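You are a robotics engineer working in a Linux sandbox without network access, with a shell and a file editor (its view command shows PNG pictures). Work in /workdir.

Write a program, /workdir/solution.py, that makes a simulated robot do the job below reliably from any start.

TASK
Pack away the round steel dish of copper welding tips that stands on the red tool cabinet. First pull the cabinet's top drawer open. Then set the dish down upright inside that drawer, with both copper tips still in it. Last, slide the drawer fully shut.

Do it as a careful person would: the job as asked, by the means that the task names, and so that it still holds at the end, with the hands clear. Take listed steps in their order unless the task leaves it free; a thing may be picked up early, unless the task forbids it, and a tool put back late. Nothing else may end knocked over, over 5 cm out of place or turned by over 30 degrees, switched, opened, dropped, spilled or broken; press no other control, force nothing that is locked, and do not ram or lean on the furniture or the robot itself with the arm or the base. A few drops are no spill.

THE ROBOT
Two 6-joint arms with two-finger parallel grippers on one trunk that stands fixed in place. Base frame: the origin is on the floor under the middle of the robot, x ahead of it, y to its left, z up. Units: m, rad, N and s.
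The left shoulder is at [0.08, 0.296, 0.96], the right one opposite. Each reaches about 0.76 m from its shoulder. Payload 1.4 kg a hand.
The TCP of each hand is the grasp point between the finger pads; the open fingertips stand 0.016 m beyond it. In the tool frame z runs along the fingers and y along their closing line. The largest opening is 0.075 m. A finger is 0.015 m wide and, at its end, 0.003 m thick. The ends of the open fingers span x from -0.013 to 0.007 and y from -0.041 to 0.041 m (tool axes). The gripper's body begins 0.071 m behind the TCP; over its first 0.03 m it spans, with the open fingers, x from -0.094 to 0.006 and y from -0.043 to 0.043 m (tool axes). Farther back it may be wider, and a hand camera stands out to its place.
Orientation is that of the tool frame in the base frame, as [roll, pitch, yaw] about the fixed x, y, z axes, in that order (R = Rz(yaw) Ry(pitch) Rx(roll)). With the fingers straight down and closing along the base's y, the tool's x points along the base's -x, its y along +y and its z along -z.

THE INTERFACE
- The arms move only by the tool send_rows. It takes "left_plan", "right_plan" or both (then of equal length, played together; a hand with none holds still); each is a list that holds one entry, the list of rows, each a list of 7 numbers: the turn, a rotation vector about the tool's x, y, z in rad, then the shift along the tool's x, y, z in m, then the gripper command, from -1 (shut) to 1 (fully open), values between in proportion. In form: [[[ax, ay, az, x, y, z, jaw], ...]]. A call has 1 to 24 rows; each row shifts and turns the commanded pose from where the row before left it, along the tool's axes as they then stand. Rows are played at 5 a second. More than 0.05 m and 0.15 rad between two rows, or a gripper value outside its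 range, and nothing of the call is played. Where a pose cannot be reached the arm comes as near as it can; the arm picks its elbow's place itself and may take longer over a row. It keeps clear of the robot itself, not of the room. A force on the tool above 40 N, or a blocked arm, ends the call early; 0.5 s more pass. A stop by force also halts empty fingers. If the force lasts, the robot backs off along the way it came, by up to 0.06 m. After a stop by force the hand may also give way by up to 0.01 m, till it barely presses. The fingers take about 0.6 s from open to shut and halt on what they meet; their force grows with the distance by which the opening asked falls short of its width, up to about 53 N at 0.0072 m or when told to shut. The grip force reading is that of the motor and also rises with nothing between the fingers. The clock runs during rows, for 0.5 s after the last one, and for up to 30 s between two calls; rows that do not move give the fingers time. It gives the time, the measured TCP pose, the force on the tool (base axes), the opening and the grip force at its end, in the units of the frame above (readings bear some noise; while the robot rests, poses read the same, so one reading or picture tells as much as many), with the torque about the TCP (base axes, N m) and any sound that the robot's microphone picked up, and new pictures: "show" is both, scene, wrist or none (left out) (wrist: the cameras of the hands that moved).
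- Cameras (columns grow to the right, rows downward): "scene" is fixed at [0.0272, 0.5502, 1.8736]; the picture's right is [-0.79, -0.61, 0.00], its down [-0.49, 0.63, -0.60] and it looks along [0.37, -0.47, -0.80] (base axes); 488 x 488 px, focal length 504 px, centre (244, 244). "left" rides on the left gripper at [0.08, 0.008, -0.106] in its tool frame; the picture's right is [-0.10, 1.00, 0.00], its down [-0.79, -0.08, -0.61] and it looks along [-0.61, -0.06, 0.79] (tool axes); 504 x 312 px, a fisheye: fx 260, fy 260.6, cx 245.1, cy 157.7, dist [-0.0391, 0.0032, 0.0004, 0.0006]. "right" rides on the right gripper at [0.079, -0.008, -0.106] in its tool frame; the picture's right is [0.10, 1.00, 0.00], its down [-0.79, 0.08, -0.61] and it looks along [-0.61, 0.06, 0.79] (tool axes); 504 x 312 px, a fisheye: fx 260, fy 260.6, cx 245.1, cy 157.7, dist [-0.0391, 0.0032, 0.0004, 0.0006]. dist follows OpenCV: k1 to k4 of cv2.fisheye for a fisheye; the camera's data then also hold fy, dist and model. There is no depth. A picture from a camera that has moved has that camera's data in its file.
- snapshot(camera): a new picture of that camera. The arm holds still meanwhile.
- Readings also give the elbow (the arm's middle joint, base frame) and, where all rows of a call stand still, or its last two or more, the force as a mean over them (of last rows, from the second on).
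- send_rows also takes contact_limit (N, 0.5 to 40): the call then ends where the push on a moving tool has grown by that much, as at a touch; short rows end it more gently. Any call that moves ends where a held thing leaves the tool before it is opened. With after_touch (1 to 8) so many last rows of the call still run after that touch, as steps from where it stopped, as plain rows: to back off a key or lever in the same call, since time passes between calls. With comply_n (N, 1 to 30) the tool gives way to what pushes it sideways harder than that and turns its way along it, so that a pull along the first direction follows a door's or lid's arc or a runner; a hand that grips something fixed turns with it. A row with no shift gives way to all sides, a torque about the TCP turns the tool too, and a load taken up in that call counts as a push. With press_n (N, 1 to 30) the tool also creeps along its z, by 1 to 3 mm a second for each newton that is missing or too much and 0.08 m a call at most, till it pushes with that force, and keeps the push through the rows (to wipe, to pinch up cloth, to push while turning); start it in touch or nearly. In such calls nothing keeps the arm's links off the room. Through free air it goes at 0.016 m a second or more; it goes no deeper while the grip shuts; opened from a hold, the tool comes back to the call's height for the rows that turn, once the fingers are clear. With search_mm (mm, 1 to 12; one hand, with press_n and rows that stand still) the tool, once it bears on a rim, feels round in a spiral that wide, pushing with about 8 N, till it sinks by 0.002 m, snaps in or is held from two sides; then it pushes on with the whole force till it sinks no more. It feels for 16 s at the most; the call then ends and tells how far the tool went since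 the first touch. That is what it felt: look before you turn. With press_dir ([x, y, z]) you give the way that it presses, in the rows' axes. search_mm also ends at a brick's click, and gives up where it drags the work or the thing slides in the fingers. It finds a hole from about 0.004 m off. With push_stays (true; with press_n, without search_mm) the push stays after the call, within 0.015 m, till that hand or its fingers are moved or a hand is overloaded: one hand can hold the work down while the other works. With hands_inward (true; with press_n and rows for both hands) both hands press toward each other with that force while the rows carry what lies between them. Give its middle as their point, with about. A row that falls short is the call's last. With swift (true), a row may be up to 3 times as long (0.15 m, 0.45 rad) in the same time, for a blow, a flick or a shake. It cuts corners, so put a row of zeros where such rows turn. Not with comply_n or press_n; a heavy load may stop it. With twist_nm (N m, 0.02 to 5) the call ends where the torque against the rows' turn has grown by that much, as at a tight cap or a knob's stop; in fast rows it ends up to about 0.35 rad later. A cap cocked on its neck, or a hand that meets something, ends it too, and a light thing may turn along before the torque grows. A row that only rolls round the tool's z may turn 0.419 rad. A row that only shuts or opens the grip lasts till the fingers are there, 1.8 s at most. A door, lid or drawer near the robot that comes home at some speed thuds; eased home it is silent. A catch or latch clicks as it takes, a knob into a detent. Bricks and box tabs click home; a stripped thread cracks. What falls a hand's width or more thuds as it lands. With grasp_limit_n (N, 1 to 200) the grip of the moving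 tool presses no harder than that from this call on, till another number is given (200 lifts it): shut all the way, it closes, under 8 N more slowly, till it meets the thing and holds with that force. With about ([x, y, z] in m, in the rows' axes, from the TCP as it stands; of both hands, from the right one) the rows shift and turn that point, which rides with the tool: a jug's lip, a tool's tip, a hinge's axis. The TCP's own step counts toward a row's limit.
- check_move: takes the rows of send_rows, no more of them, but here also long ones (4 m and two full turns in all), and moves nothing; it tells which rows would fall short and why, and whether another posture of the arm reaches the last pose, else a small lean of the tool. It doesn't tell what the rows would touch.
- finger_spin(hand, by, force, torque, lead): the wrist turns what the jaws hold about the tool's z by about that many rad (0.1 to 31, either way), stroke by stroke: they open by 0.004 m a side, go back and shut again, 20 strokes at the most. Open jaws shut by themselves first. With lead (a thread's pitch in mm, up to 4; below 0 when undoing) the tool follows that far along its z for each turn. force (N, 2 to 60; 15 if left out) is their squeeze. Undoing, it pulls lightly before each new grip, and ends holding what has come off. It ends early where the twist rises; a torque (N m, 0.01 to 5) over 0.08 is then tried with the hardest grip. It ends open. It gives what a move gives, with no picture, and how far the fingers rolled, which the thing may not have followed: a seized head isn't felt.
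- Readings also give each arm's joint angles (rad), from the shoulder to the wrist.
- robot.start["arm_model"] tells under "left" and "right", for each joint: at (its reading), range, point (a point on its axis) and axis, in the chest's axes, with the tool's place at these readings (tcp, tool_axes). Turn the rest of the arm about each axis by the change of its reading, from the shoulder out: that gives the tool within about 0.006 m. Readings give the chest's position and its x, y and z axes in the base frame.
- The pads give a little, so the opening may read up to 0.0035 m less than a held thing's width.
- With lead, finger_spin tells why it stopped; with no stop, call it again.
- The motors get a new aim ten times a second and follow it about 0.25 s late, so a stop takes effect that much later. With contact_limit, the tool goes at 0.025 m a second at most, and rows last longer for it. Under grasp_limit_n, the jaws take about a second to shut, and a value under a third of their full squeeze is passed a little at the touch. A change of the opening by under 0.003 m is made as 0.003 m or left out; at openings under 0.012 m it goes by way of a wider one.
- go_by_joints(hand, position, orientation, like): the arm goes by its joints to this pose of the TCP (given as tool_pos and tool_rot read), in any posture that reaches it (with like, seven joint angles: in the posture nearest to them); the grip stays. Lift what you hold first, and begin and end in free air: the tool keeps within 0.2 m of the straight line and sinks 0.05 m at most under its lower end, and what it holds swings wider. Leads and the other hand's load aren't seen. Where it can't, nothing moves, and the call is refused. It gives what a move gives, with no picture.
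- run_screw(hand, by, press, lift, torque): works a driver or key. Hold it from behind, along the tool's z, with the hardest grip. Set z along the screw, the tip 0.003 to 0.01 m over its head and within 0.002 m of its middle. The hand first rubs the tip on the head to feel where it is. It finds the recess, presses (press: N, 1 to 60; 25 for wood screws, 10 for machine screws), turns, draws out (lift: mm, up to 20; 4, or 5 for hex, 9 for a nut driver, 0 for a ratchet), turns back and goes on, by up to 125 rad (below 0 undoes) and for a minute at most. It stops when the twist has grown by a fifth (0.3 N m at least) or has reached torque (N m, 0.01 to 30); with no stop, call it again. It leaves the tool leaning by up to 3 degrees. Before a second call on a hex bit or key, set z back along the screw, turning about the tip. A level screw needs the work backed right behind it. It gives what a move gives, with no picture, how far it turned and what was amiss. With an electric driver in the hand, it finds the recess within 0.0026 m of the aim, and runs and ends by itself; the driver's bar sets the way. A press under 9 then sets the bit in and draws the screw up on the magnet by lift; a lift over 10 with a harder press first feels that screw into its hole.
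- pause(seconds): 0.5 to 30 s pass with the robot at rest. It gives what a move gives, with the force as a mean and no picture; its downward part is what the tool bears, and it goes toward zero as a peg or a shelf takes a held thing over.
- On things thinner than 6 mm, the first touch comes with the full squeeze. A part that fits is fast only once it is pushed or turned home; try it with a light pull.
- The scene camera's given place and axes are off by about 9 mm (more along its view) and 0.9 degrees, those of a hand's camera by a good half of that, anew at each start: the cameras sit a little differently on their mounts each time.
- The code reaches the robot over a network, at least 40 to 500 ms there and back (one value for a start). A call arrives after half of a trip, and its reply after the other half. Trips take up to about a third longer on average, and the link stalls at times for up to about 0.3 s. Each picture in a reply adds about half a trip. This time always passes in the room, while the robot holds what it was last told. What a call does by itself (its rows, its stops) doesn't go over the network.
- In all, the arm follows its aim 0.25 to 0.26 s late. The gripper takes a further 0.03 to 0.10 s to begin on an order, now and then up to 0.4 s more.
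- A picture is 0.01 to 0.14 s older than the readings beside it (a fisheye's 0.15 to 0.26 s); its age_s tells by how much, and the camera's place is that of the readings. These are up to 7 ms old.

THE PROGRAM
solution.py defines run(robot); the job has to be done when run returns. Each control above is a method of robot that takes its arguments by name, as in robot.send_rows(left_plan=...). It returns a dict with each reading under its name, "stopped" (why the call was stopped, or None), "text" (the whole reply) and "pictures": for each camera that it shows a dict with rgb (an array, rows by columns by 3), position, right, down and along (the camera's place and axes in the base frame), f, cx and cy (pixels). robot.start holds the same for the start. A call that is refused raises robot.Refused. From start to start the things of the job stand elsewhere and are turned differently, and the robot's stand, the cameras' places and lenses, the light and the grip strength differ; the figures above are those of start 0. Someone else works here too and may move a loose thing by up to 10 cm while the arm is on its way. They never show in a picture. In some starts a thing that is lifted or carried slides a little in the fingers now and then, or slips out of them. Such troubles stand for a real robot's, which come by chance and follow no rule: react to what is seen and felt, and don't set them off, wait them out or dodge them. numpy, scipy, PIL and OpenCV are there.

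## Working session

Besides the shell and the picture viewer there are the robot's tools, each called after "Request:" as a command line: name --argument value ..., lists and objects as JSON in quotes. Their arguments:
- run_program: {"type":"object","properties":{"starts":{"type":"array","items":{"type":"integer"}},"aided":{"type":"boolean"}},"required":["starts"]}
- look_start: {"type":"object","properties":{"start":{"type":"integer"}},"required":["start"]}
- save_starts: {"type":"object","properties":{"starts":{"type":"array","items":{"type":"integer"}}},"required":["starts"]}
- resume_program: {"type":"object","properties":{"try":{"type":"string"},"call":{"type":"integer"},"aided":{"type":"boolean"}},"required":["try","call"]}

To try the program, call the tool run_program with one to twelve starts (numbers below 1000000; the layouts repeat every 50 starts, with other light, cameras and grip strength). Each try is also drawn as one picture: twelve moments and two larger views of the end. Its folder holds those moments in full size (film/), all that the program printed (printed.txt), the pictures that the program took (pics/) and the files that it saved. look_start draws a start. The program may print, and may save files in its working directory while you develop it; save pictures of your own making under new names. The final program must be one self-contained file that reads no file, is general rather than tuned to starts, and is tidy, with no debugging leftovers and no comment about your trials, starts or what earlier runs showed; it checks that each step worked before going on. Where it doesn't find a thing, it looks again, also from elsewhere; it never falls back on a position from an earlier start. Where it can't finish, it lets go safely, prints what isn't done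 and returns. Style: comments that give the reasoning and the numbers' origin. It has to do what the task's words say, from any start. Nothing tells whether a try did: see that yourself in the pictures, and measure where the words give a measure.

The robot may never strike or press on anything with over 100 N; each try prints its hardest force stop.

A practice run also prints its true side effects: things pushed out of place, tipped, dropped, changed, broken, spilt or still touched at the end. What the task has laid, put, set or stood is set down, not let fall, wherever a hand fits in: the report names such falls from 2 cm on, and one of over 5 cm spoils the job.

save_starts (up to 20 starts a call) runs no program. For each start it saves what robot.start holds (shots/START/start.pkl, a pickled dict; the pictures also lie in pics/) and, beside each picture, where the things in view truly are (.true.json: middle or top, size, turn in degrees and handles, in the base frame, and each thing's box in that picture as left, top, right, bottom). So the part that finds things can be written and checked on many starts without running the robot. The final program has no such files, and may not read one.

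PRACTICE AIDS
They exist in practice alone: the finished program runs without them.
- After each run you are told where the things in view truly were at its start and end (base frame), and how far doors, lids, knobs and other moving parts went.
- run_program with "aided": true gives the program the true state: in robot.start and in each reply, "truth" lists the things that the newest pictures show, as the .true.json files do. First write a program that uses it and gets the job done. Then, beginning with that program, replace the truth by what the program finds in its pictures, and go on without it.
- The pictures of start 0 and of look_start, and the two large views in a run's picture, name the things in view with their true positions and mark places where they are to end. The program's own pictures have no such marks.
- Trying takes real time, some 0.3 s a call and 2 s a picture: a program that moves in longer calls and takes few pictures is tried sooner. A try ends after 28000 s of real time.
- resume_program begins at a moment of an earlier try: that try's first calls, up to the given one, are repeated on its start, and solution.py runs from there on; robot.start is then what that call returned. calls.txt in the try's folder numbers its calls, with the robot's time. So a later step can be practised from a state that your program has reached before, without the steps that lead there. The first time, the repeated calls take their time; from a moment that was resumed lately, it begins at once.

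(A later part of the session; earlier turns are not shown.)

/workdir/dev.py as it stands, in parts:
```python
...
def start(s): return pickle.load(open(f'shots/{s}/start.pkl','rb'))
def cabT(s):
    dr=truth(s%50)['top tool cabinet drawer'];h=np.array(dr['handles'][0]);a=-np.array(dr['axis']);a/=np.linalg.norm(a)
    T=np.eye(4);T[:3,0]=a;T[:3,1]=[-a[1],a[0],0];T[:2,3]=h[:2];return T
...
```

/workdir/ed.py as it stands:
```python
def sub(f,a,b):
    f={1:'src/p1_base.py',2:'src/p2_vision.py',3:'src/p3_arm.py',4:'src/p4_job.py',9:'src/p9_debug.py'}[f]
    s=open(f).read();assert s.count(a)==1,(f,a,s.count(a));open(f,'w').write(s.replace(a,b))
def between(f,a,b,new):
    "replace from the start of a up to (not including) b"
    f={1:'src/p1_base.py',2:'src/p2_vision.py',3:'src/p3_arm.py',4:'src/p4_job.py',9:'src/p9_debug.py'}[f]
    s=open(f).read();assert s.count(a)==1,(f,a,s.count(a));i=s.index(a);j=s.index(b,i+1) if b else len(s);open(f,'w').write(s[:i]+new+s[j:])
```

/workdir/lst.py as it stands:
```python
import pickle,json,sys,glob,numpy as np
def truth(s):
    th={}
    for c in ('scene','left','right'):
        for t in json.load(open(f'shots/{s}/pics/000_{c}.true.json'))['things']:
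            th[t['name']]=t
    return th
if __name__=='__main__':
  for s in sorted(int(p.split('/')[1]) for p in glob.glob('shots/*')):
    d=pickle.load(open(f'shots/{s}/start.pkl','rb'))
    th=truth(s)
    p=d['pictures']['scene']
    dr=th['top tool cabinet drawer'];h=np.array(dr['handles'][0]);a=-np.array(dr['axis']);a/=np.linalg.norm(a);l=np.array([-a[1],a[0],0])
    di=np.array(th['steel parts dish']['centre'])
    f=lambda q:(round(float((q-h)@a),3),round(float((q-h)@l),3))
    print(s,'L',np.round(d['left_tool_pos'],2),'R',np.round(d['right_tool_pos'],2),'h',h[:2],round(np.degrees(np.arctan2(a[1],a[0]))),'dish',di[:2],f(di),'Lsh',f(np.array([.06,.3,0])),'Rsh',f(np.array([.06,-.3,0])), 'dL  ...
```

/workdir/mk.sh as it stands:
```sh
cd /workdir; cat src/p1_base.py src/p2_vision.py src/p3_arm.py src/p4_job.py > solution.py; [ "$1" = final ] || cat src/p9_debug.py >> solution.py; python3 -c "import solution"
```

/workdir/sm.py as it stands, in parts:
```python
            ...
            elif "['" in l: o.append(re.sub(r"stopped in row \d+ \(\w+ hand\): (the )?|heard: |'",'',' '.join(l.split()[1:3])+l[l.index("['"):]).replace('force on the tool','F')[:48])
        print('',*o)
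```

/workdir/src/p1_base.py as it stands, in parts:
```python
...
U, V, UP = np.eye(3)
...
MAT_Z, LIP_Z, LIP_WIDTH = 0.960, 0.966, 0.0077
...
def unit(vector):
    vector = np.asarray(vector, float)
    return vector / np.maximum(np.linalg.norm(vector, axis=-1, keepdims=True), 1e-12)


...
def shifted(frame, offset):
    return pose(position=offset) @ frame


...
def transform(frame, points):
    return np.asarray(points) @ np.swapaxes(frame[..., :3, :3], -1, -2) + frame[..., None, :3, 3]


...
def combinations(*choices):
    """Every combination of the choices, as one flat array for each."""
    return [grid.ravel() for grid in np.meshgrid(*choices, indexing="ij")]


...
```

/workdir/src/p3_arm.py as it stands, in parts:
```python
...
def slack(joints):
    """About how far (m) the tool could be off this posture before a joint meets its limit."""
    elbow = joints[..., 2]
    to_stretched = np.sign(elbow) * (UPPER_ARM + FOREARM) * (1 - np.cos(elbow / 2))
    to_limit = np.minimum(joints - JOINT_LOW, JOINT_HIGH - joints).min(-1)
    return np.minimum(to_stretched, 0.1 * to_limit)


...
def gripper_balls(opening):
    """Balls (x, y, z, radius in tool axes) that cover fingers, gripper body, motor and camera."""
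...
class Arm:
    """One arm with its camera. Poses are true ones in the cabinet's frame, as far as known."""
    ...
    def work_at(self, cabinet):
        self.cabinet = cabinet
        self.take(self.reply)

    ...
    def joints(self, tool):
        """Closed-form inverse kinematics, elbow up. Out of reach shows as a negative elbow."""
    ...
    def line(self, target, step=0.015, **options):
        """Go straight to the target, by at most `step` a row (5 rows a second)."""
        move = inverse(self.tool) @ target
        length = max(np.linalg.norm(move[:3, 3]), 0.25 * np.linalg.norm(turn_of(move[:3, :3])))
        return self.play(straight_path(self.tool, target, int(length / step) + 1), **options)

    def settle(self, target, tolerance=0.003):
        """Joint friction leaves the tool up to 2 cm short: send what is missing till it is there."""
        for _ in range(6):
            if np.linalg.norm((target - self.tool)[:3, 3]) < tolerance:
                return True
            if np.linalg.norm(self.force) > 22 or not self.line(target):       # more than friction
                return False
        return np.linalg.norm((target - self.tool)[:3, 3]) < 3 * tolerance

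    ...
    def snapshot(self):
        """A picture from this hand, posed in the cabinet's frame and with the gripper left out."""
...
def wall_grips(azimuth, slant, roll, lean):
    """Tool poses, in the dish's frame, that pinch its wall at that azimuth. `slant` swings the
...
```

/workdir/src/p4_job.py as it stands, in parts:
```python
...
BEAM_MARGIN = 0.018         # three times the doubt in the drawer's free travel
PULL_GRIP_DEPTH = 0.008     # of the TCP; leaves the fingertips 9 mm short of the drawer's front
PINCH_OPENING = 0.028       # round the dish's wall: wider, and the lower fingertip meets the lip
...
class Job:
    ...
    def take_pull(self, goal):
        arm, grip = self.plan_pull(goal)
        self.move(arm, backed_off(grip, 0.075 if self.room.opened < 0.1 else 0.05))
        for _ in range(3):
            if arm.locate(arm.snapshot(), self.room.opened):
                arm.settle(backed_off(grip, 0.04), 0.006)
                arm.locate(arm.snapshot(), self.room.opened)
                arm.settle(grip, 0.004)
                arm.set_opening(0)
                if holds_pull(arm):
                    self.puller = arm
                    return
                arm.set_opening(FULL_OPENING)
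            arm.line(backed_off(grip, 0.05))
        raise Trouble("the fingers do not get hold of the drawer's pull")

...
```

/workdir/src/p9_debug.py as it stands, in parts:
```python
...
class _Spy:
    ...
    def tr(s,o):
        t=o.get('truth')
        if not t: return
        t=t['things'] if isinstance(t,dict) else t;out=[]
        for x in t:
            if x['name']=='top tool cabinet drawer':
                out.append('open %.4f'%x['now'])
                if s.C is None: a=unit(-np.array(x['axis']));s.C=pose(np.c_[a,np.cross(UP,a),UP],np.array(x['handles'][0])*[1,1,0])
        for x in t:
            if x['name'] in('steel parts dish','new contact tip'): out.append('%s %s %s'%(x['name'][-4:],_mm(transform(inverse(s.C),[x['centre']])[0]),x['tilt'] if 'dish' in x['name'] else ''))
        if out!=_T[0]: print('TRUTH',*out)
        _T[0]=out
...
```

```bash
cd /workdir && for s in 47 9 1 3; do echo == $s; sed -n '/plan_pick/,/^held/p' runs/015_start$s/log.txt | grep -E '^   \.|TRUTH' | grep -v 'w75\|w74' | tail -n +4 | sed 's/  */ /g; s/TRUTH open [0-9.]*//; s/ sl [0-9]*//' | cut -c1-100; grep TRUTH runs/015_start$s/log.txt | tail -1; done; grep -B3 -A2 'at 40 N' runs/015_start47/log.txt | cut -c1-110
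```

```text
== 47
 . l t44 d [ -1 -3 -19] at [ 35 51 1010] F [-1 2 1] w28.5 g0 
 . l t45 d [0 0 0] at [ 35 51 1010] F [1 2 1] w28.5 g0 
 dish [112 -7 981] 0 tip [112 13 977] tip [112 -27 977] 
 . l t47 d [0 0 0] at [ 36 50 1012] F [-1 1 2] w28.5 g0 
 . l t48 d [ 15 -23 -20] at [ 51 25 993] F [-1 1 1] w28.5 g0 
 . l t49 d [ 0 2 -2] at [ 51 26 990] F [-1 0 1] w28.5 g0 
 . l t51 d [0 0 0] at [ 49 26 987] F [ 1 -2 0] w11.5 g6 ['stopped in row 1 (left hand): the held thi
 . l t52 d [0 0 0] at [ 49 29 980] F [0 1 0] w6.5 g51 
 . l t53 d [-18 30 48] at [ 26 65 991] F [ 7 -9 -3] w6.5 g51 
 . l t55 d [ 4 -6 37] at [ 25 63 1016] F [-3 4 -6] w6.5 g51 
 . l t56 d [ 5 -4 12] at [ 29 61 1027] F [-2 2 -7] w6.5 g51 
 . l t56 d [0 0 0] at [ 28 60 1028] F [ 0 0 -5] w6.5 g51 
 dish [ 93 33 1042] 25 tip [ 45 49 1015] tip [ 66 69 1019] 
TRUTH open 0.0000 dish [178  75 873] 0  tip [138 117 870] 
== 9
 . l t37 d [ 2 1 -5] at [ 36 42 1014] F [0 0 3] w28.1 g0 
 . l t38 d [0 0 0] at [ 36 42 1014] F [0 1 1] w28.1 g0 
 dish [112 -13 981] 0 tip [112 7 977] tip [111 -33 977] 
 . l t39 d [0 0 0] at [ 33 41 1015] F [0 0 1] w28.1 g0 
 . l t40 d [ 19 -20 -24] at [ 49 20 987] F [-7 9 -2] w28.1 g0 
 . l t41 d [2 1 4] at [ 51 20 989] F [-7 10 -3] w28.1 g0 
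 . l t42 d [1 1 2] at [ 52 21 990] F [ 5 -7 2] w28.1 g0 
 . l t43 d [0 0 0] at [ 52 22 986] F [ 2 -1 1] w12.8 g5 
 . l t49 d [0 0 0] at [ 51 25 980] F [ 1 -1 0] w7.5 g22 
 . l t50 d [-19 29 48] at [ 29 60 990] F [ 6 -7 -2] w7.5 g22 
 . l t51 d [ 2 -6 38] at [ 30 59 1020] F [ 7 -7 -2] w7.5 g22 
 . l t52 d [ 1 -5 8] at [ 31 56 1024] F [-1 0 -5] w7.5 g22 
 . l t53 d [0 0 0] at [ 31 56 1024] F [ 0 0 -4] w7.5 g22 
 dish [ 98 33 1037] 21 tip [ 50 47 1014] tip [ 68 69 1016] 
TRUTH open 0.0000 dish [177  80 873] 0  tip [134 111 869]   tip [156 127 869] 
== 1
 . r t42 d [3 0 4] at [ 60 -62 1015] F [-10 -1 -2] w28.0 g0 
 . r t44 d [0 0 0] at [ 60 -62 1015] F [-9 0 -2] w28.0 g0 
 dish [156 -50 981] 0 tip [156 -70 977] tip [156 -30 977] 
 . r t46 d [0 0 0] at [ 59 -67 1017] F [-7 -1 -2] w28.0 g0 
 . r t48 d [ 27 -6 -25] at [ 84 -71 997] F [-14 -2 -3] w28.1 g0 
 . r t49 d [ 1 -2 -4] at [ 85 -71 996] F [2 1 3] w28.1 g0 
 . r t50 d [ 1 -2 -4] at [ 89 -72 996] F [-4 0 3] w28.0 g0 
 . r t51 d [-3 -1 -4] at [ 87 -74 988] F [3 1 2] w28.1 g1 
 . r t52 d [-1 1 4] at [ 88 -74 987] F [-9 0 -1] w28.1 g0 
 . r t53 d [-2 1 6] at [ 88 -73 987] F [5 1 0] w28.1 g1 
 . r t55 d [0 0 0] at [ 84 -74 983] F [4 1 0] w13.1 g1 
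 . r t56 d [0 0 0] at [ 78 -76 976] F [-8 -1 0] w5.0 g54 
 . r t58 d [-50 -7 52] at [ 23 -83 993] F [13 2 -1] w4.9 g54 
 . r t60 d [ 6 1 35] at [ 22 -84 1017] F [ 0 0 -6] w4.9 g54 
 . r t61 d [ 7 2 11] at [ 27 -82 1040] F [ 8 1 -1] w4.9 g54 
 . r t62 d [ 2 0 -12] at [ 27 -82 1037] F [-10 0 -6] w4.9 g53 
 . r t63 d [ 1 0 -9] at [ 30 -82 1027] F [ 1 0 -2] w4.9 g54 
 . r t64 d [0 0 0] at [ 30 -82 1027] F [-6 0 -5] w4.9 g54 
 dish [ 99 -64 1050] 31 tip [ 52 -57 1019] tip [ 56 -86 1018] 
TRUTH open -0.0000 dish [179 -31 873] 0  tip [138 -64 869] 
== 3
 . l t36 d [0 0 0] at [ 46 124 1036] F [1 0 1] w28.4 g0 
 dish [112 74 981] 0 tip [112 94 977] tip [112 54 977] 
 . l t38 d [0 0 0] at [ 47 132 1027] F [0 0 2] w28.4 g0 
 . l t39 d [ 10 -6 -35] at [ 57 125 993] F [-1 0 2] w28.4 g0 
 . l t40 d [0 0 0] at [ 57 126 993] F [0 0 1] w12.5 g0 
 . l t41 d [0 0 0] at [ 57 123 994] F [-1 0 3] w4.9 g57 
 . l t43 d [ 0 0 34] at [ 49 132 1008] F [-5 4 -7] w4.9 g57 
 . l t44 d [ 8 -9 20] at [ 56 126 1018] F [-4 4 -8] w4.6 g57 
 . l t45 d [ 1 -2 10] at [ 58 124 1032] F [ 7 -7 2] w4.6 g57 
 . l t46 d [0 0 0] at [ 58 124 1032] F [ 3 -3 -1] w4.9 g57 
 dish [ 117 76 1019] 2 tip [ 115 97 1015] tip [ 120 58 1016] 
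TRUTH open 0.0000 dish [156  -5 873] 0  tip [151 -23 870]   tip [164  14 870] 
   . r t16 d [0 0 0] at [-30  -6 922] F [-8  2  2] w75.0 g0 sl 40 
TRUTH open 0.0000 dish [112  -7 981] 0  tip [112  13 977]   tip [112 -27 977] 
locate #5 right True 105 rot [ 1.1 -1.2 -0.3] pos [-15  -8   0] mount [-3.4 -3.4  5.4]
   . r t18 d [40  1 -8] at [  6   0 907] F [-2  1  1] w75.0 g0 sl 12 ['stopped in row 3 (right hand): the forc
   . r t19 d [0 0 0] at [  6  -1 915] F [12 -3  0] w26.7 g51 sl 12 
   . r t25 d [-250    0    0] at [-242   -3  911] F [ 7 -4 -4] w26.7 g51 sl 36 
```

```bash
cd /workdir && python3 - <<'E'
from ed import *
sub(4,"PULL_GRIP_DEPTH = 0.008     # of the TCP; leaves the fingertips 9 mm short of the drawer's front","PULL_GRIP_DEPTH = 0.004     # of the TCP; leaves the fingertips 13 mm short of the drawer's front")
sub(4,'''                arm.settle(grip, 0.004)
''','''                arm.settle(grip, 0.004, step=0.005)
''')
sub(3,'def settle(self, target, tolerance=0.003):','def settle(self, target, tolerance, step=0.015):')
sub(3,'or not self.line(target):','or not self.line(target, step):')
E
sh mk.sh
```

```text
(no output)
```

Request:
run_program --starts '[5,13]' --aided true

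```text
start 5: the program ran to its end; ended at 103 s after 67 calls; force stops 0; side effects: none; picture: runs/016_start5/film.png
truly, at the start (base frame, m): top tool cabinet drawer middle [0.673, 0.277, 0.872], slid to 0.0 (shut 0.0, open 0.375); steel parts dish middle [0.636, 0.241, 0.981], turned -45.0 degrees; sanding block middle [0.516, 0.403, 0.975], turned 45.0 degrees; new contact tip middle [0.622, 0.255, 0.977], turned -45.0 degrees; new contact tip middle [0.65, 0.227, 0.977], turned -45.0 degrees; vice handle middle [0.698, -0.532, 0.928], turned to 0.0 degrees (shut 0.0, open 8640.0); second tool cabinet drawer middle [0.673, 0.277, 0.779], slid to 0.0 (shut 0.0, open 0.375); third tool cabinet drawer middle [0.673, 0.277, 0.685], slid to 0.0 (shut 0.0, open 0.375); vice jaw middle [0.821, -0.409, 0.912], slid to 0.0 (shut 0.0, open 0.096)
truly, at the end (base frame, m): top tool cabinet drawer middle [0.673, 0.277, 0.872], slid to 0.0 (shut 0.0, open 0.375); steel parts dish middle [0.674, 0.288, 0.873], turned -65.0 degrees; sanding block middle [0.516, 0.403, 0.975], turned 45.0 degrees; new contact tip middle [0.669, 0.314, 0.869], turned -48.0 degrees
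truly, parts that move: top tool cabinet drawer slides from 0 (shut) to 375 (open) mm: 0 at the start, 0 to 268.5 on the way, 0 at the end; vice handle turns from 0 (shut) to 8640 (open) degrees: 0 at the start, 0 to 0 on the way, 0 at the end; second tool cabinet drawer slides from 0 (shut) to 375 (open) mm: 0 at the start, 0 to 0 on the way, 0 at the end; third tool cabinet drawer slides from 0 (shut) to 375 (open) mm: 0 at the start, 0 to 0 on the way, 0 at the end; vice jaw slides from 0 (shut) to 96 (open) mm: 0 at the start, 0 to 0 on the way, 0 at the end; fourth tool cabinet drawer slides from 0 (shut) to 375 (open) mm: 0 at the start, 0 to 0 on the way, 0 at the end
Done: the dish stands in the shut top drawer with both tips in it.

start 13: the program ran to its end; ended at 106 s after 68 calls; force stops 0; side effects: tip was pushed out of place; tip was pushed out of place; picture: runs/016_start13/film.png
truly, at the start (base frame, m): top tool cabinet drawer middle [0.743, 0.135, 0.872], slid to 0.0 (shut 0.0, open 0.375); steel parts dish middle [0.796, 0.117, 0.981], turned -45.0 degrees; sanding block middle [0.587, 0.262, 0.975], turned 45.0 degrees; parts bin middle [0.297, 0.579, 0.86], turned -49.0 degrees
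truly, at the end (base frame, m): top tool cabinet drawer middle [0.743, 0.135, 0.872], slid to 0.0 (shut 0.0, open 0.375); steel parts dish middle [0.721, 0.177, 0.873], turned -65.0 degrees; sanding block middle [0.587, 0.262, 0.975], turned 45.0 degrees; new contact tip middle [0.664, 0.176, 0.87], turned -91.0 degrees; new contact tip middle [0.671, 0.203, 0.869], turned -118.0 degrees
truly, parts that move: top tool cabinet drawer slides from 0 (shut) to 375 (open) mm: 0 at the start, 0 to 269.6 on the way, 0 at the end; second tool cabinet drawer slides from 0 (shut) to 375 (open) mm: 0 at the start, 0 to 0 on the way, 0 at the end; third tool cabinet drawer slides from 0 (shut) to 375 (open) mm: 0 at the start, 0 to 0 on the way, 0 at the end; fourth tool cabinet drawer slides from 0 (shut) to 375 (open) mm: 0 at the start, 0 to 0 on the way, 0 at the end
Done: the dish stands in the shut top drawer with both tips in it.
```

```bash
cd /workdir && python3 sm.py 16; grep -h TRUTH runs/016_start5/log.txt | cut -c18- | uniq
```

```text
== 016_start13 68 calls
 so-0.005 sl0.243 sl0.269 so0.266 
 PICK left az142 flare53 slant10 roll1 held(z36.6 f19.8 s9.0) held(z36.7 f19.1 s8.8) held(z37.4 f18.9 s9.4) held(z37.1 f19.2 s9.3) sl0.023 r t95[click, F changed by as much as was asked;  sl0.000 so-0.005 Done
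== 016_start5 67 calls
 so-0.003 sl0.24 sl0.267 so0.267 
 PICK left az150 flare18 slant20 roll1 held(z37.6 f19.9 s14.4) held(z39.4 f18.8 s13.5) held(z39.4 f18.6 s13.4) held(z41.0 f18.7 s14.4) sl0.02 r t94[click, F changed by as much as was asked;  sl0.000 so-0.003 Done
 dish [112   1 981] 0  tip [112  21 977]   tip [112 -19 977] 
 dish [112   1 981] 0  tip [112 -19 977]   tip [112  21 977] 
 dish [112   1 981] 0  tip [112  21 977]   tip [112 -19 977] 
 dish [ 112    5 1006] 9  tip [115  30 999]   tip [ 128   -8 1003] 
 dish [ -93    4 1013] 2  tip [ -79   27 1009]   tip [ -83  -13 1010] 
 dish [-92   6 955] 3  tip [-79  28 951]   tip [-83 -12 950] 
 dish [-95   6 888] 3  tip [-81  29 885]   tip [-86 -11 884] 
 dish [-96   7 873] 0  tip [-81  29 869]   tip [-86 -11 870] 
 dish [-96   7 873] 0  tip [-81  29 869]   tip [-87 -11 870] 
 dish [173   7 873] 0  tip [187  29 869] 
```

```bash
cd /workdir && ls runs/016_start13/pics | head -8; ls runs/016_start13/film | head -20 | tr '\n' ' '; python3 -c "
from lst import truth
print(truth(5)['new contact tip']);print(truth(5)['steel parts dish'])"
```

```text
000_left.json
000_left.png
000_right.json
000_right.png
000_scene.json
000_scene.png
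006_right.json
006_right.png
00_0s.png 01_13s.png 02_23s.png 03_31s.png 04_43s.png 05_51s.png 06_61s.png 07_66s.png 08_84s.png 09_95s.png 10_106s.png 11_106s.png {'name': 'new contact tip', 'centre': [0.65, 0.227, 0.977], 'size': [0.028, 0.008, 0.007], 'yaw': -45.0, 'tilt': 0, 'foot_top_z': [0.974, 0.981]}
{'name': 'steel parts dish', 'centre': [0.636, 0.241, 0.981], 'size': [0.15, 0.146, 0.042], 'yaw': -45.0, 'tilt': 0, 'foot_top_z': [0.96, 1.002], 'box': [473, 277, 510, 321]}
```

```bash
cd /workdir && cat > solution.py <<'E'
import numpy as np
def tips(robot):
    t=robot.snapshot(camera='left')['truth'];t=t['things'] if isinstance(t,dict) else t
    print([(x['centre'],x['tilt'],x['foot_top_z']) for x in t if 'tip' in x['name']])
def run(robot):
    tips(robot)
    for s in (1,-1):
        robot.send_rows(left_plan=[[[s*.04,0,0,0,0,-.003,-1]]*4]);tips(robot)
E
```

```text
(no output)
```

Request:
resume_program --try "008_start5" --call 38 --aided true

```text
start 5: the program ran to its end; ended at 56 s after 5 calls; force stops 0; side effects: tip was pushed out of place; tip dish is still touched; cabinet drawer6 is still touched; picture: runs/017_start5/film.png
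truly, at the start (base frame, m): top tool cabinet drawer middle [0.673, 0.277, 0.872], slid to 0.0 (shut 0.0, open 0.375); steel parts dish middle [0.636, 0.241, 0.981], turned -45.0 degrees; sanding block middle [0.516, 0.403, 0.975], turned 45.0 degrees; new contact tip middle [0.622, 0.255, 0.977], turned -45.0 degrees; new contact tip middle [0.65, 0.227, 0.977], turned -45.0 degrees; vice handle middle [0.698, -0.532, 0.928], turned to 0.0 degrees (shut 0.0, open 8640.0); second tool cabinet drawer middle [0.673, 0.277, 0.779], slid to 0.0 (shut 0.0, open 0.375); third tool cabinet drawer middle [0.673, 0.277, 0.685], slid to 0.0 (shut 0.0, open 0.375); vice jaw middle [0.821, -0.409, 0.912], slid to 0.0 (shut 0.0, open 0.096)
truly, at the end (base frame, m): top tool cabinet drawer middle [0.476, 0.08, 0.872], slid to 0.2776 (shut 0.0, open 0.375); steel parts dish middle [0.624, 0.248, 1.038], turned -38.0 degrees; top tool cabinet drawer inside top [0.54, 0.144, 0.852], turned -45.0 degrees; new contact tip middle [0.607, 0.261, 1.033], turned -38.0 degrees; new contact tip middle [0.642, 0.247, 1.035], turned -37.0 degrees; sanding block middle [0.516, 0.403, 0.975], turned 45.0 degrees; second tool cabinet drawer middle [0.673, 0.277, 0.779], slid to 0.0 (shut 0.0, open 0.375); ink pad middle [0.869, 0.375, 0.966], turned -45.0 degrees; third tool cabinet drawer middle [0.673, 0.277, 0.685], slid to 0.0 (shut 0.0, open 0.375); rubber stamp middle [0.975, 0.298, 0.999], turned -45.0 degrees
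truly, parts that move: top tool cabinet drawer slides from 0 (shut) to 375 (open) mm: 0 at the start, 0 to 277.6 on the way, 277.6 at the end; vice handle turns from 0 (shut) to 8640 (open) degrees: 0 at the start, 0 to 0 on the way, 0 at the end; second tool cabinet drawer slides from 0 (shut) to 375 (open) mm: 0 at the start, 0 to 0 on the way, 0 at the end; third tool cabinet drawer slides from 0 (shut) to 375 (open) mm: 0 at the start, 0 to 0 on the way, 0 at the end; vice jaw slides from 0 (shut) to 96 (open) mm: 0 at the start, 0 to 0 on the way, 0 at the end; fourth tool cabinet drawer slides from 0 (shut) to 375 (open) mm: 0 at the start, 0 to 0 on the way, 0 at the end
[([0.619, 0.26, 0.997], 4, [0.993, 1.001]), ([0.654, 0.246, 0.997], 64, [0.992, 1.003])]
[([0.613, 0.266, 1.017], 7, [1.012, 1.022]), ([0.647, 0.252, 1.022], 58, [1.015, 1.029])]
[([0.607, 0.261, 1.033], 4, [1.029, 1.038]), ([0.642, 0.247, 1.035], 63, [1.029, 1.04])]
```

```bash
cd /workdir && python3 - <<'E'
from ed import *
sub(9,"x['tilt'] if 'dish' in x['name'] else ''","x['tilt']")
E
sed -i "s/        print('',\*o)/        print('',*o);print('  ',[l[18:] for l in L if l.count(' tip ')==2][-1])/" sm.py; sh mk.sh
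```

```text
(no output)
```

Request:
run_program --starts '[9,0,8,15]' --aided true

```text
start 9: the program ran to its end; ended at 102 s after 66 calls; force stops 0; side effects: tip was pushed out of place; picture: runs/018_start9/film.png
truly, at the start (base frame, m): top tool cabinet drawer middle [0.814, 0.206, 0.872], slid to 0.0 (shut 0.0, open 0.375); steel parts dish middle [0.787, 0.161, 0.981], turned -45.0 degrees; sanding block middle [0.658, 0.332, 0.975], turned 45.0 degrees; parts bin middle [0.368, 0.65, 0.86], turned -49.0 degrees
truly, at the end (base frame, m): top tool cabinet drawer middle [0.814, 0.206, 0.872], slid to -0.0 (shut 0.0, open 0.375); steel parts dish middle [0.801, 0.241, 0.873], turned -63.0 degrees; sanding block middle [0.658, 0.332, 0.975], turned 45.0 degrees; new contact tip middle [0.745, 0.229, 0.869], turned -80.0 degrees; new contact tip middle [0.757, 0.262, 0.869], turned -66.0 degrees
truly, parts that move: top tool cabinet drawer slides from 0 (shut) to 375 (open) mm: 0 at the start, 0 to 270.1 on the way, -0 at the end; second tool cabinet drawer slides from 0 (shut) to 375 (open) mm: 0 at the start, 0 to 0 on the way, 0 at the end; third tool cabinet drawer slides from 0 (shut) to 375 (open) mm: 0 at the start, 0 to 0 on the way, 0 at the end; fourth tool cabinet drawer slides from 0 (shut) to 375 (open) mm: 0 at the start, 0 to 0 on the way, 0 at the end
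Done: the dish stands in the shut top drawer with both tips in it.

start 0: the program ran to its end; ended at 109 s after 68 calls; force stops 0; side effects: none; picture: runs/018_start0/film.png
truly, at the start (base frame, m): top tool cabinet drawer middle [0.708, 0.241, 0.872], slid to 0.0 (shut 0.0, open 0.375); steel parts dish middle [0.74, 0.203, 0.981], turned -45.0 degrees; sanding block middle [0.552, 0.368, 0.975], turned 45.0 degrees; second tool cabinet drawer middle [0.708, 0.241, 0.779], slid to 0.0 (shut 0.0, open 0.375); vice handle middle [0.733, -0.568, 0.928], turned to 0.0 degrees (shut 0.0, open 8640.0); new contact tip middle [0.726, 0.217, 0.977], turned -45.0 degrees
truly, at the end (base frame, m): top tool cabinet drawer middle [0.708, 0.241, 0.872], slid to 0.0 (shut 0.0, open 0.375); steel parts dish middle [0.721, 0.249, 0.873], turned -60.0 degrees; sanding block middle [0.552, 0.368, 0.975], turned 45.0 degrees
truly, parts that move: top tool cabinet drawer slides from 0 (shut) to 375 (open) mm: 0 at the start, 0 to 271.6 on the way, 0 at the end; second tool cabinet drawer slides from 0 (shut) to 375 (open) mm: 0 at the start, 0 to 0 on the way, 0 at the end; vice handle turns from 0 (shut) to 8640 (open) degrees: 0 at the start, 0 to 0 on the way, 0 at the end; third tool cabinet drawer slides from 0 (shut) to 375 (open) mm: 0 at the start, 0 to 0 on the way, 0 at the end; fourth tool cabinet drawer slides from 0 (shut) to 375 (open) mm: 0 at the start, 0 to 0 on the way, 0 at the end
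Done: the dish stands in the shut top drawer with both tips in it.

start 8: the program ran to its end; ended at 98 s after 64 calls; force stops 0; side effects: none; picture: runs/018_start8/film.png
truly, at the start (base frame, m): top tool cabinet drawer middle [0.708, 0.241, 0.872], slid to 0.0 (shut 0.0, open 0.375); steel parts dish middle [0.614, 0.262, 0.981], turned -45.0 degrees; sanding block middle [0.552, 0.368, 0.975], turned 45.0 degrees; new contact tip middle [0.6, 0.276, 0.977], turned -45.0 degrees; new contact tip middle [0.629, 0.248, 0.977], turned -45.0 degrees; second tool cabinet drawer middle [0.708, 0.241, 0.779], slid to 0.0 (shut 0.0, open 0.375); vice handle middle [0.733, -0.568, 0.928], turned to 0.0 degrees (shut 0.0, open 8640.0); parts bin middle [0.262, 0.685, 0.86], turned -49.0 degrees
truly, at the end (base frame, m): top tool cabinet drawer middle [0.708, 0.241, 0.872], slid to 0.0 (shut 0.0, open 0.375); steel parts dish middle [0.718, 0.251, 0.873], turned -61.0 degrees; sanding block middle [0.552, 0.368, 0.975], turned 45.0 degrees; new contact tip middle [0.71, 0.271, 0.869], turned -56.0 degrees; new contact tip middle [0.733, 0.241, 0.87], turned -41.0 degrees; second tool cabinet drawer middle [0.708, 0.241, 0.779], slid to 0.0 (shut 0.0, open 0.375)
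truly, parts that move: top tool cabinet drawer slides from 0 (shut) to 375 (open) mm: 0 at the start, 0 to 268.7 on the way, 0 at the end; second tool cabinet drawer slides from 0 (shut) to 375 (open) mm: 0 at the start, 0 to 0 on the way, 0 at the end; vice handle turns from 0 (shut) to 8640 (open) degrees: 0 at the start, 0 to 0 on the way, 0 at the end; third tool cabinet drawer slides from 0 (shut) to 375 (open) mm: 0 at the start, 0 to 0 on the way, 0 at the end; fourth tool cabinet drawer slides from 0 (shut) to 375 (open) mm: 0 at the start, 0 to 0 on the way, 0 at the end
Done: the dish stands in the shut top drawer with both tips in it.

start 15: the program ran to its end; ended at 108 s after 71 calls; force stops 0; side effects: none; picture: runs/018_start15/film.png
truly, at the start (base frame, m): top tool cabinet drawer middle [0.673, 0.206, 0.872], slid to 0.0 (shut 0.0, open 0.375); steel parts dish middle [0.704, 0.166, 0.981], turned -45.0 degrees; sanding block middle [0.516, 0.332, 0.975], turned 45.0 degrees; new contact tip middle [0.689, 0.18, 0.977], turned -45.0 degrees; new contact tip middle [0.718, 0.152, 0.977], turned -45.0 degrees; second tool cabinet drawer middle [0.673, 0.206, 0.779], slid to 0.0 (shut 0.0, open 0.375); third tool cabinet drawer middle [0.673, 0.206, 0.685], slid to 0.0 (shut 0.0, open 0.375); vice handle middle [0.698, -0.603, 0.928], turned to 0.0 degrees (shut 0.0, open 8640.0); ink pad middle [0.937, 0.301, 0.966], turned -45.0 degrees
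truly, at the end (base frame, m): top tool cabinet drawer middle [0.673, 0.206, 0.872], slid to 0.0 (shut 0.0, open 0.375); steel parts dish middle [0.682, 0.216, 0.873], turned -58.0 degrees; sanding block middle [0.516, 0.332, 0.975], turned 45.0 degrees
truly, parts that move: top tool cabinet drawer slides from 0 (shut) to 375 (open) mm: 0 at the start, 0 to 270.2 on the way, 0 at the end; second tool cabinet drawer slides from 0 (shut) to 375 (open) mm: 0 at the start, 0 to 0 on the way, 0 at the end; third tool cabinet drawer slides from 0 (shut) to 375 (open) mm: 0 at the start, 0 to 0 on the way, 0 at the end; vice handle turns from 0 (shut) to 8640 (open) degrees: 0 at the start, 0 to 0 on the way, 0 at the end; fourth tool cabinet drawer slides from 0 (shut) to 375 (open) mm: 0 at the start, 0 to 0 on the way, 0 at the end
Done: the dish stands in the shut top drawer with both tips in it.
```

```bash
cd /workdir && python3 sm.py 18
```

```text
== 018_start15 71 calls
 so-0.003 sl0.246 sl0.270 so0.265 
 PICK left az142 flare28 slant20 roll1 sup#9:0.35 held(z31.8 f13.0 s11.9) held(z37.8 f24.3 s16.8) held(z38.7 f22.9 s15.0) held(z38.7 f23.0 s14.8) LOCFAIL#14 sl0.023 r t100[click, F changed by as much as was asked; sl0.000 so-0.003 Done
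   dish [-93   0 873] 0  tip [-88  21 869] 0  tip [-96 -17 870] 0
== 018_start0 68 calls
 so-0.004 sl0.24 sl0.269 so0.272 
 PICK left az150 flare33 slant20 roll1 
 PICK left az150 flare38 slant20 roll1 held(z38.5 f23.2 s20.8) held(z39.9 f22.9 s21.2) held(z40.3 f22.9 s21.5) held(z40.7 f23.0 s21.5) sup#14:0.27 sl0.024 r t98[click, F changed by as much as was asked;  sl0.000 so-0.004 Done
   dish [-94  -4 873] 0  tip [-110   47  869] 0  tip [-139   33  869] 0
== 018_start9 66 calls
 so-0.003 sl0.246 sl0.269 so0.267 
 PICK left az150 flare48 slant20 roll1 held(z39.5 f25.4 s21.4) held(z40.9 f24.6 s21.1) held(z41.9 f24.2 s21.1) held(z41.9 f24.4 s21.2) sup#13:0.28 sup#14:0.26 sl0.021 r t93[click, F changed by as much as was asked;  sl0.001 so-0.003 Done
    dish [178  34 873] 0  tip [130  65 869] 180  tip [162  80 869] 0
== 018_start8 64 calls
 so-0.005 sl0.24 sl0.267 so0.264 
 PICK left az150 flare18 slant10 roll1 held(z37.4 f19.5 s9.3) held(z38.7 f18.4 s8.0) held(z38.7 f18.4 s8.3) held(z40.5 f18.0 s8.8) sl0.024 r t88[click, F changed by as much as was asked;  sl0.000 so-0.005 Done
   dish [177   0 873] 0  tip [185  20 869] 0  tip [180 -18 870] 0
```

```bash
cd /workdir && grep -B2 -m1 'w1[0-9]\.' runs/016_start13/log.txt | cut -c1-90; awk 'NR>20&&NR<30{printf "%s:%s ",$1,$2}' runs/016_start13/calls.txt; cat > x_head.py <<'E'
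import numpy as np
from scipy.spatial.transform import Rotation
class X:
    def __init__(s,robot,side='left'): s.r=robot;s.o=robot.start;s.side=side;s.jaw=-1
    def go(s,d=(0,0,0),n=1,**k):
        R=Rotation.from_euler('xyz',s.o[s.side+'_tool_rot']).as_matrix()
        s.o=s.r.send_rows(**{s.side+'_plan':[[[0,0,0,*(R.T@np.array(d)/n).tolist(),s.jaw]]*n]},**k);s.say()
    def say(s):
        t=s.r.snapshot(camera=s.side)['truth'];t=t['things'] if isinstance(t,dict) else t;o=s.o;h=s.side
        mm=lambda x:(np.array(x)*1e3).round().astype(int)
        d=[x for x in t if 'dish' in x['name']][0]
        print('t%.1f'%o['time'],mm(o[h+'_tool_pos']),'w%.1f g%.1f'%(o[h+'_width']*1e3,o[h+'_gripper_force']),'dish',mm(d['centre']),d['tilt'],d['yaw'],*[(mm(np.subtract(x['centre'],d['centre']))[:2].tolist(),x['tilt']) for x in t if 'tip' in x['name']],(o['stopped'] or '')[28:60])
E
cat x_head.py - > solution.py <<'E'
def run(robot):
    x=X(robot);x.say()
    x.go(grasp_limit_n=2);x.go(n=5)
    x.go(grasp_limit_n=4);x.go(n=5)
    for i in range(5): x.go([-.0194,.005,.001],4)
E
```

```text
   . l t40 d [ 15 -23 -20] at [134 -13 985] F [-7 12 -4] w28.2 g0 sl 24 
   . l t40 d [ 1 -1  5] at [136 -13 990] F [-8 15 -3] w28.2 g0 sl 23 
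   . l t41 d [0 0 0] at [134 -11 984] F [-4  6  1] w13.3 g5 sl 23 
21:36.6 22:36.7 23:38.3 24:39.5 25:40.3 26:41.3 27:42.5 28:44.1 29:45.3 
```

Request:
resume_program --try "016_start13" --call 25 --aided true

```text
start 13: the program ran to its end; ended at 55 s after 19 calls; force stops 0; side effects: tip dish is still touched; cabinet drawer6 is still touched; sander is still touched; picture: runs/019_start13/film.png
truly, at the start (base frame, m): top tool cabinet drawer middle [0.743, 0.135, 0.872], slid to 0.0 (shut 0.0, open 0.375); steel parts dish middle [0.796, 0.117, 0.981], turned -45.0 degrees; sanding block middle [0.587, 0.262, 0.975], turned 45.0 degrees; parts bin middle [0.297, 0.579, 0.86], turned -49.0 degrees
truly, at the end (base frame, m): top tool cabinet drawer middle [0.554, -0.054, 0.872], slid to 0.2682 (shut 0.0, open 0.375); steel parts dish middle [0.706, 0.146, 0.998], turned -40.0 degrees; top tool cabinet drawer inside top [0.617, 0.009, 0.852], turned -45.0 degrees; new contact tip middle [0.661, 0.126, 0.97], turned -75.0 degrees; new contact tip middle [0.662, 0.151, 0.97], turned -80.0 degrees; sanding block middle [0.572, 0.271, 0.975], turned 33.0 degrees; second tool cabinet drawer middle [0.743, 0.135, 0.779], slid to 0.0 (shut 0.0, open 0.375); third tool cabinet drawer middle [0.743, 0.135, 0.685], slid to 0.0 (shut 0.0, open 0.375); fourth tool cabinet drawer middle [0.743, 0.135, 0.592], slid to 0.0 (shut 0.0, open 0.375); ink pad middle [1.03, 0.252, 0.966], turned -45.0 degrees
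truly, parts that move: top tool cabinet drawer slides from 0 (shut) to 375 (open) mm: 0 at the start, 0 to 268.2 on the way, 268.2 at the end; second tool cabinet drawer slides from 0 (shut) to 375 (open) mm: 0 at the start, 0 to 0 on the way, 0 at the end; third tool cabinet drawer slides from 0 (shut) to 375 (open) mm: 0 at the start, 0 to 0 on the way, 0 at the end; fourth tool cabinet drawer slides from 0 (shut) to 375 (open) mm: 0 at the start, 0 to 0 on the way, 0 at the end
t40.3 [ 727  109 1011] w28.2 g0.0 dish [796 117 981] 0 -45.0 ([-14, 14], 0) ([14, -14], 0) 
t41.9 [ 726  108 1010] w19.0 g3.2 dish [798 120 983] 2 -41.0 ([-15, 13], 2) ([15, -13], 2) 
t43.6 [ 726  108 1010] w19.0 g3.5 dish [798 120 983] 2 -41.0 ([-15, 13], 2) ([15, -13], 2) 
t44.6 [ 726  108 1010] w19.0 g3.5 dish [798 120 983] 2 -41.0 ([-15, 13], 2) ([15, -13], 2) 
t46.3 [ 726  108 1010] w19.0 g4.3 dish [798 120 983] 2 -41.0 ([-15, 13], 2) ([15, -12], 2) 
t48.6 [708 112 996] w3.7 g56.4 dish [778 127 999] 30 -41.0 ([-44, -19], 29) ([-43, 6], 30) : the held thing left the tool; 
t50.1 [694 116 997] w4.4 g7.1 dish [765 131 999] 30 -40.0 ([-45, -20], 28) ([-44, 5], 29) 
t51.7 [674 120 997] w4.4 g7.5 dish [746 136 999] 29 -40.0 ([-46, -20], 27) ([-44, 5], 29) 
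t53.3 [656 124 997] w4.4 g8.0 dish [728 140 999] 29 -40.0 ([-46, -19], 27) ([-45, 6], 29) 
t54.8 [635 130 997] w4.4 g7.6 dish [706 146 998] 28 -40.0 ([-45, -20], 27) ([-44, 5], 28)
```

```bash
cd /workdir && cat x_head.py - > solution.py <<'E'
def run(robot):
    x=X(robot)
    x.go(grasp_limit_n=2)
    x.jaw=2*(x.o['left_width']-.001)/.075-1
    x.go(grasp_limit_n=200)
    for i in range(4): x.go([-.018,-.008,0],4)
    x.jaw=2*.028/.075-1;x.go()
E
```

```text
(no output)
```

Request:
resume_program --try "016_start13" --call 25 --aided true

```text
start 13: the program ran to its end; ended at 51 s after 14 calls; force stops 0; side effects: cabinet drawer6 is still touched; picture: runs/020_start13/film.png
truly, at the start (base frame, m): top tool cabinet drawer middle [0.743, 0.135, 0.872], slid to 0.0 (shut 0.0, open 0.375); steel parts dish middle [0.796, 0.117, 0.981], turned -45.0 degrees; sanding block middle [0.587, 0.262, 0.975], turned 45.0 degrees; parts bin middle [0.297, 0.579, 0.86], turned -49.0 degrees
truly, at the end (base frame, m): top tool cabinet drawer middle [0.554, -0.054, 0.872], slid to 0.268 (shut 0.0, open 0.375); steel parts dish middle [0.795, 0.123, 0.981], turned -37.0 degrees; top tool cabinet drawer inside top [0.617, 0.009, 0.852], turned -45.0 degrees; new contact tip middle [0.779, 0.135, 0.977], turned -37.0 degrees; new contact tip middle [0.809, 0.112, 0.977], turned -37.0 degrees; sanding block middle [0.587, 0.262, 0.975], turned 45.0 degrees; second tool cabinet drawer middle [0.743, 0.135, 0.779], slid to 0.0 (shut 0.0, open 0.375); third tool cabinet drawer middle [0.743, 0.135, 0.685], slid to 0.0 (shut 0.0, open 0.375); ink pad middle [1.03, 0.252, 0.966], turned -45.0 degrees; fourth tool cabinet drawer middle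 [0.743, 0.135, 0.592], slid to 0.0 (shut 0.0, open 0.375)
truly, parts that move: top tool cabinet drawer slides from 0 (shut) to 375 (open) mm: 0 at the start, 0 to 268 on the way, 268 at the end; second tool cabinet drawer slides from 0 (shut) to 375 (open) mm: 0 at the start, 0 to 0 on the way, 0 at the end; third tool cabinet drawer slides from 0 (shut) to 375 (open) mm: 0 at the start, 0 to 0 on the way, 0 at the end; fourth tool cabinet drawer slides from 0 (shut) to 375 (open) mm: 0 at the start, 0 to 0 on the way, 0 at the end
t41.7 [ 726  108 1010] w19.0 g3.3 dish [798 120 983] 3 -42.0 ([-15, 13], 3) ([15, -13], 3) 
t42.9 [ 727  107 1009] w18.7 g3.7 dish [799 122 982] 2 -39.0 ([-16, 13], 2) ([15, -12], 2) 
t44.9 [ 719  104 1016] w18.0 g0.0 dish [797 124 981] 0 -36.0 ([-16, 12], 0) ([15, -12], 0) : the held thing left the tool; 
t46.4 [ 707  102 1021] w18.0 g0.5 dish [795 123 981] 0 -37.0 ([-16, 12], 0) ([15, -11], 0) 
t48.1 [ 685   86 1007] w18.0 g0.0 dish [795 123 981] 0 -37.0 ([-16, 12], 0) ([14, -11], 0) 
t49.6 [ 665   79 1006] w18.0 g0.0 dish [795 123 981] 0 -37.0 ([-16, 12], 0) ([14, -11], 0) 
t50.8 [ 665   80 1006] w27.9 g0.2 dish [795 123 981] 0 -37.0 ([-16, 12], 0) ([14, -11], 0)
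```

```bash
cd /workdir && cat > t8.py <<'E'
import sys,time
from dev import *
exec(''.join(open('src/'+f).read() for f in ('p1_base.py','p2_vision.py','p3_arm.py')))
class R: pass
r=R();r.start=start(13);C=cabT(13);a=Arm(r,'left');a.work_at(C)
sh=a.shoulder;d=unit((np.array([.187,-.05,0])-sh)*[1,1,0])
for roll in (1,-1):
  for sl in (20,30,35,40,45,50,55,60):
    out=[]
    for lean in (0,10,15,20):
        az,D=combinations(np.radians(np.arange(0,360,5)),np.arange(.55,.86,.005))
        g=wall_grips(az,az*0+np.radians(sl),az*0+roll,az*0+np.radians(lean))
        T=shifted(g,sh*[1,1,0]+D[:,None]*d+MAT_Z*UP);ok=slack(a.joints(T))>0.002
        gb=gripper_balls(.028)[[0,1,2,5,6,7,8,11,12,13,14]];low=(transform(g[0],gb[:,:3])[:,2]-gb[:,3]).min()
        out.append('%.3f (%3d)'%(D[ok].max(),low*1e3))
    print('roll',roll,'slant',sl,*out)
E
python3 t8.py
```

```text
roll 1 slant 20 0.650 ( 44) 0.690 ( 39) 0.705 ( 36) 0.725 ( 32)
roll 1 slant 30 0.670 ( 35) 0.700 ( 30) 0.725 ( 26) 0.740 ( 22)
roll 1 slant 35 0.675 ( 30) 0.710 ( 22) 0.730 ( 18) 0.745 ( 14)
roll 1 slant 40 0.685 ( 21) 0.710 ( 14) 0.735 ( 10) 0.750 (  7)
roll 1 slant 45 0.690 ( 11) 0.715 (  5) 0.740 (  2) 0.750 (  0)
roll 1 slant 50 0.695 (  2) 0.720 ( -3) 0.740 ( -5) 0.750 ( -8)
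roll 1 slant 55 0.700 ( -7) 0.720 (-11) 0.730 (-14) 0.750 (-16)
roll 1 slant 60 0.685 (-16) 0.720 (-20) 0.730 (-22) 0.750 (-23)
roll -1 slant 20 0.605 ( 54) 0.655 ( 47) 0.680 ( 43) 0.700 ( 38)
roll -1 slant 30 0.625 ( 53) 0.670 ( 45) 0.690 ( 41) 0.710 ( 37)
roll -1 slant 35 0.640 ( 51) 0.680 ( 44) 0.700 ( 40) 0.720 ( 36)
roll -1 slant 40 0.655 ( 44) 0.690 ( 41) 0.710 ( 39) 0.725 ( 34)
roll -1 slant 45 0.670 ( 33) 0.700 ( 30) 0.720 ( 29) 0.735 ( 28)
roll -1 slant 50 0.690 ( 21) 0.715 ( 20) 0.730 ( 19) 0.745 ( 18)
roll -1 slant 55 0.705 (  9) 0.730 (  9) 0.740 (  8) 0.750 (  8)
roll -1 slant 60 0.720 ( -2) 0.740 ( -1) 0.750 ( -1) 0.760 (  0)
```

```bash
cd /workdir && cat x_head.py - > solution.py <<'E'
def run(robot):
    x=X(robot)
    for n in (3,5,6,7,7.9,7.9,12,20,200): x.go(grasp_limit_n=n)
E
```

```text
(no output)
```

Request:
resume_program --try "016_start13" --call 25 --aided true

```text
start 13: the program ran to its end; ended at 51 s after 18 calls; force stops 0; side effects: tip dish is still touched; tip is still touched; cabinet drawer6 is still touched; picture: runs/021_start13/film.png
truly, at the start (base frame, m): top tool cabinet drawer middle [0.743, 0.135, 0.872], slid to 0.0 (shut 0.0, open 0.375); steel parts dish middle [0.796, 0.117, 0.981], turned -45.0 degrees; sanding block middle [0.587, 0.262, 0.975], turned 45.0 degrees; parts bin middle [0.297, 0.579, 0.86], turned -49.0 degrees
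truly, at the end (base frame, m): top tool cabinet drawer middle [0.554, -0.054, 0.872], slid to 0.2683 (shut 0.0, open 0.375); steel parts dish middle [0.79, 0.123, 0.999], turned -42.0 degrees; top tool cabinet drawer inside top [0.617, 0.009, 0.852], turned -45.0 degrees; new contact tip middle [0.745, 0.102, 0.969], turned -72.0 degrees; new contact tip middle [0.749, 0.131, 0.973], turned -40.0 degrees; second tool cabinet drawer middle [0.743, 0.135, 0.779], slid to 0.0 (shut 0.0, open 0.375); sanding block middle [0.587, 0.262, 0.975], turned 45.0 degrees; third tool cabinet drawer middle [0.743, 0.135, 0.685], slid to 0.0 (shut 0.0, open 0.375); ink pad middle [1.03, 0.252, 0.966], turned -45.0 degrees; fourth tool cabinet drawer middle [0.743, 0.135, 0.592], slid to 0.0 (shut 0.0, open 0.375); rubber stamp middle [1.136, 0.174, 0.999], turned -45.0 degrees
truly, parts that move: top tool cabinet drawer slides from 0 (shut) to 375 (open) mm: 0 at the start, 0 to 268.3 on the way, 268.3 at the end; second tool cabinet drawer slides from 0 (shut) to 375 (open) mm: 0 at the start, 0 to 0 on the way, 0 at the end; third tool cabinet drawer slides from 0 (shut) to 375 (open) mm: 0 at the start, 0 to 0 on the way, 0 at the end; fourth tool cabinet drawer slides from 0 (shut) to 375 (open) mm: 0 at the start, 0 to 0 on the way, 0 at the end
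t41.7 [ 726  108 1010] w19.0 g3.3 dish [798 120 983] 3 -42.0 ([-15, 13], 3) ([15, -13], 3) 
t42.7 [ 726  108 1010] w19.0 g3.8 dish [798 120 983] 2 -42.0 ([-15, 13], 2) ([15, -13], 2) 
t44.1 [ 725  107 1006] w15.3 g4.3 dish [797 123 987] 8 -38.0 ([-15, 13], 8) ([16, -12], 8) 
t45.1 [ 725  107 1006] w15.3 g4.6 dish [797 123 987] 8 -38.0 ([-15, 13], 8) ([16, -12], 8) 
t46.6 [721 109 996] w4.8 g42.5 dish [789 123 999] 29 -42.0 ([-45, -21], 30) ([-40, 8], 29) 
t47.5 [722 108 997] w5.4 g10.1 dish [791 123 998] 27 -41.0 ([-45, -21], 27) ([-42, 8], 27) 
t48.5 [722 108 997] w5.4 g9.6 dish [791 123 998] 27 -41.0 ([-45, -21], 27) ([-42, 8], 27) 
t50.0 [722 108 997] w5.4 g21.1 dish [790 123 998] 28 -41.0 ([-44, -21], 28) ([-41, 8], 28) 
t50.9 [722 108 996] w4.8 g57.2 dish [790 123 999] 29 -42.0 ([-45, -21], 32) ([-41, 8], 29)
```

```bash
cd /workdir && cat x_head.py - > solution.py <<'E'
def run(robot):
    x=X(robot)
    for w in (19,15.8,12.6,9.5,6.4,3.2,0): x.jaw=2*w/75-1;x.go()
E
```

```text
(no output)
```

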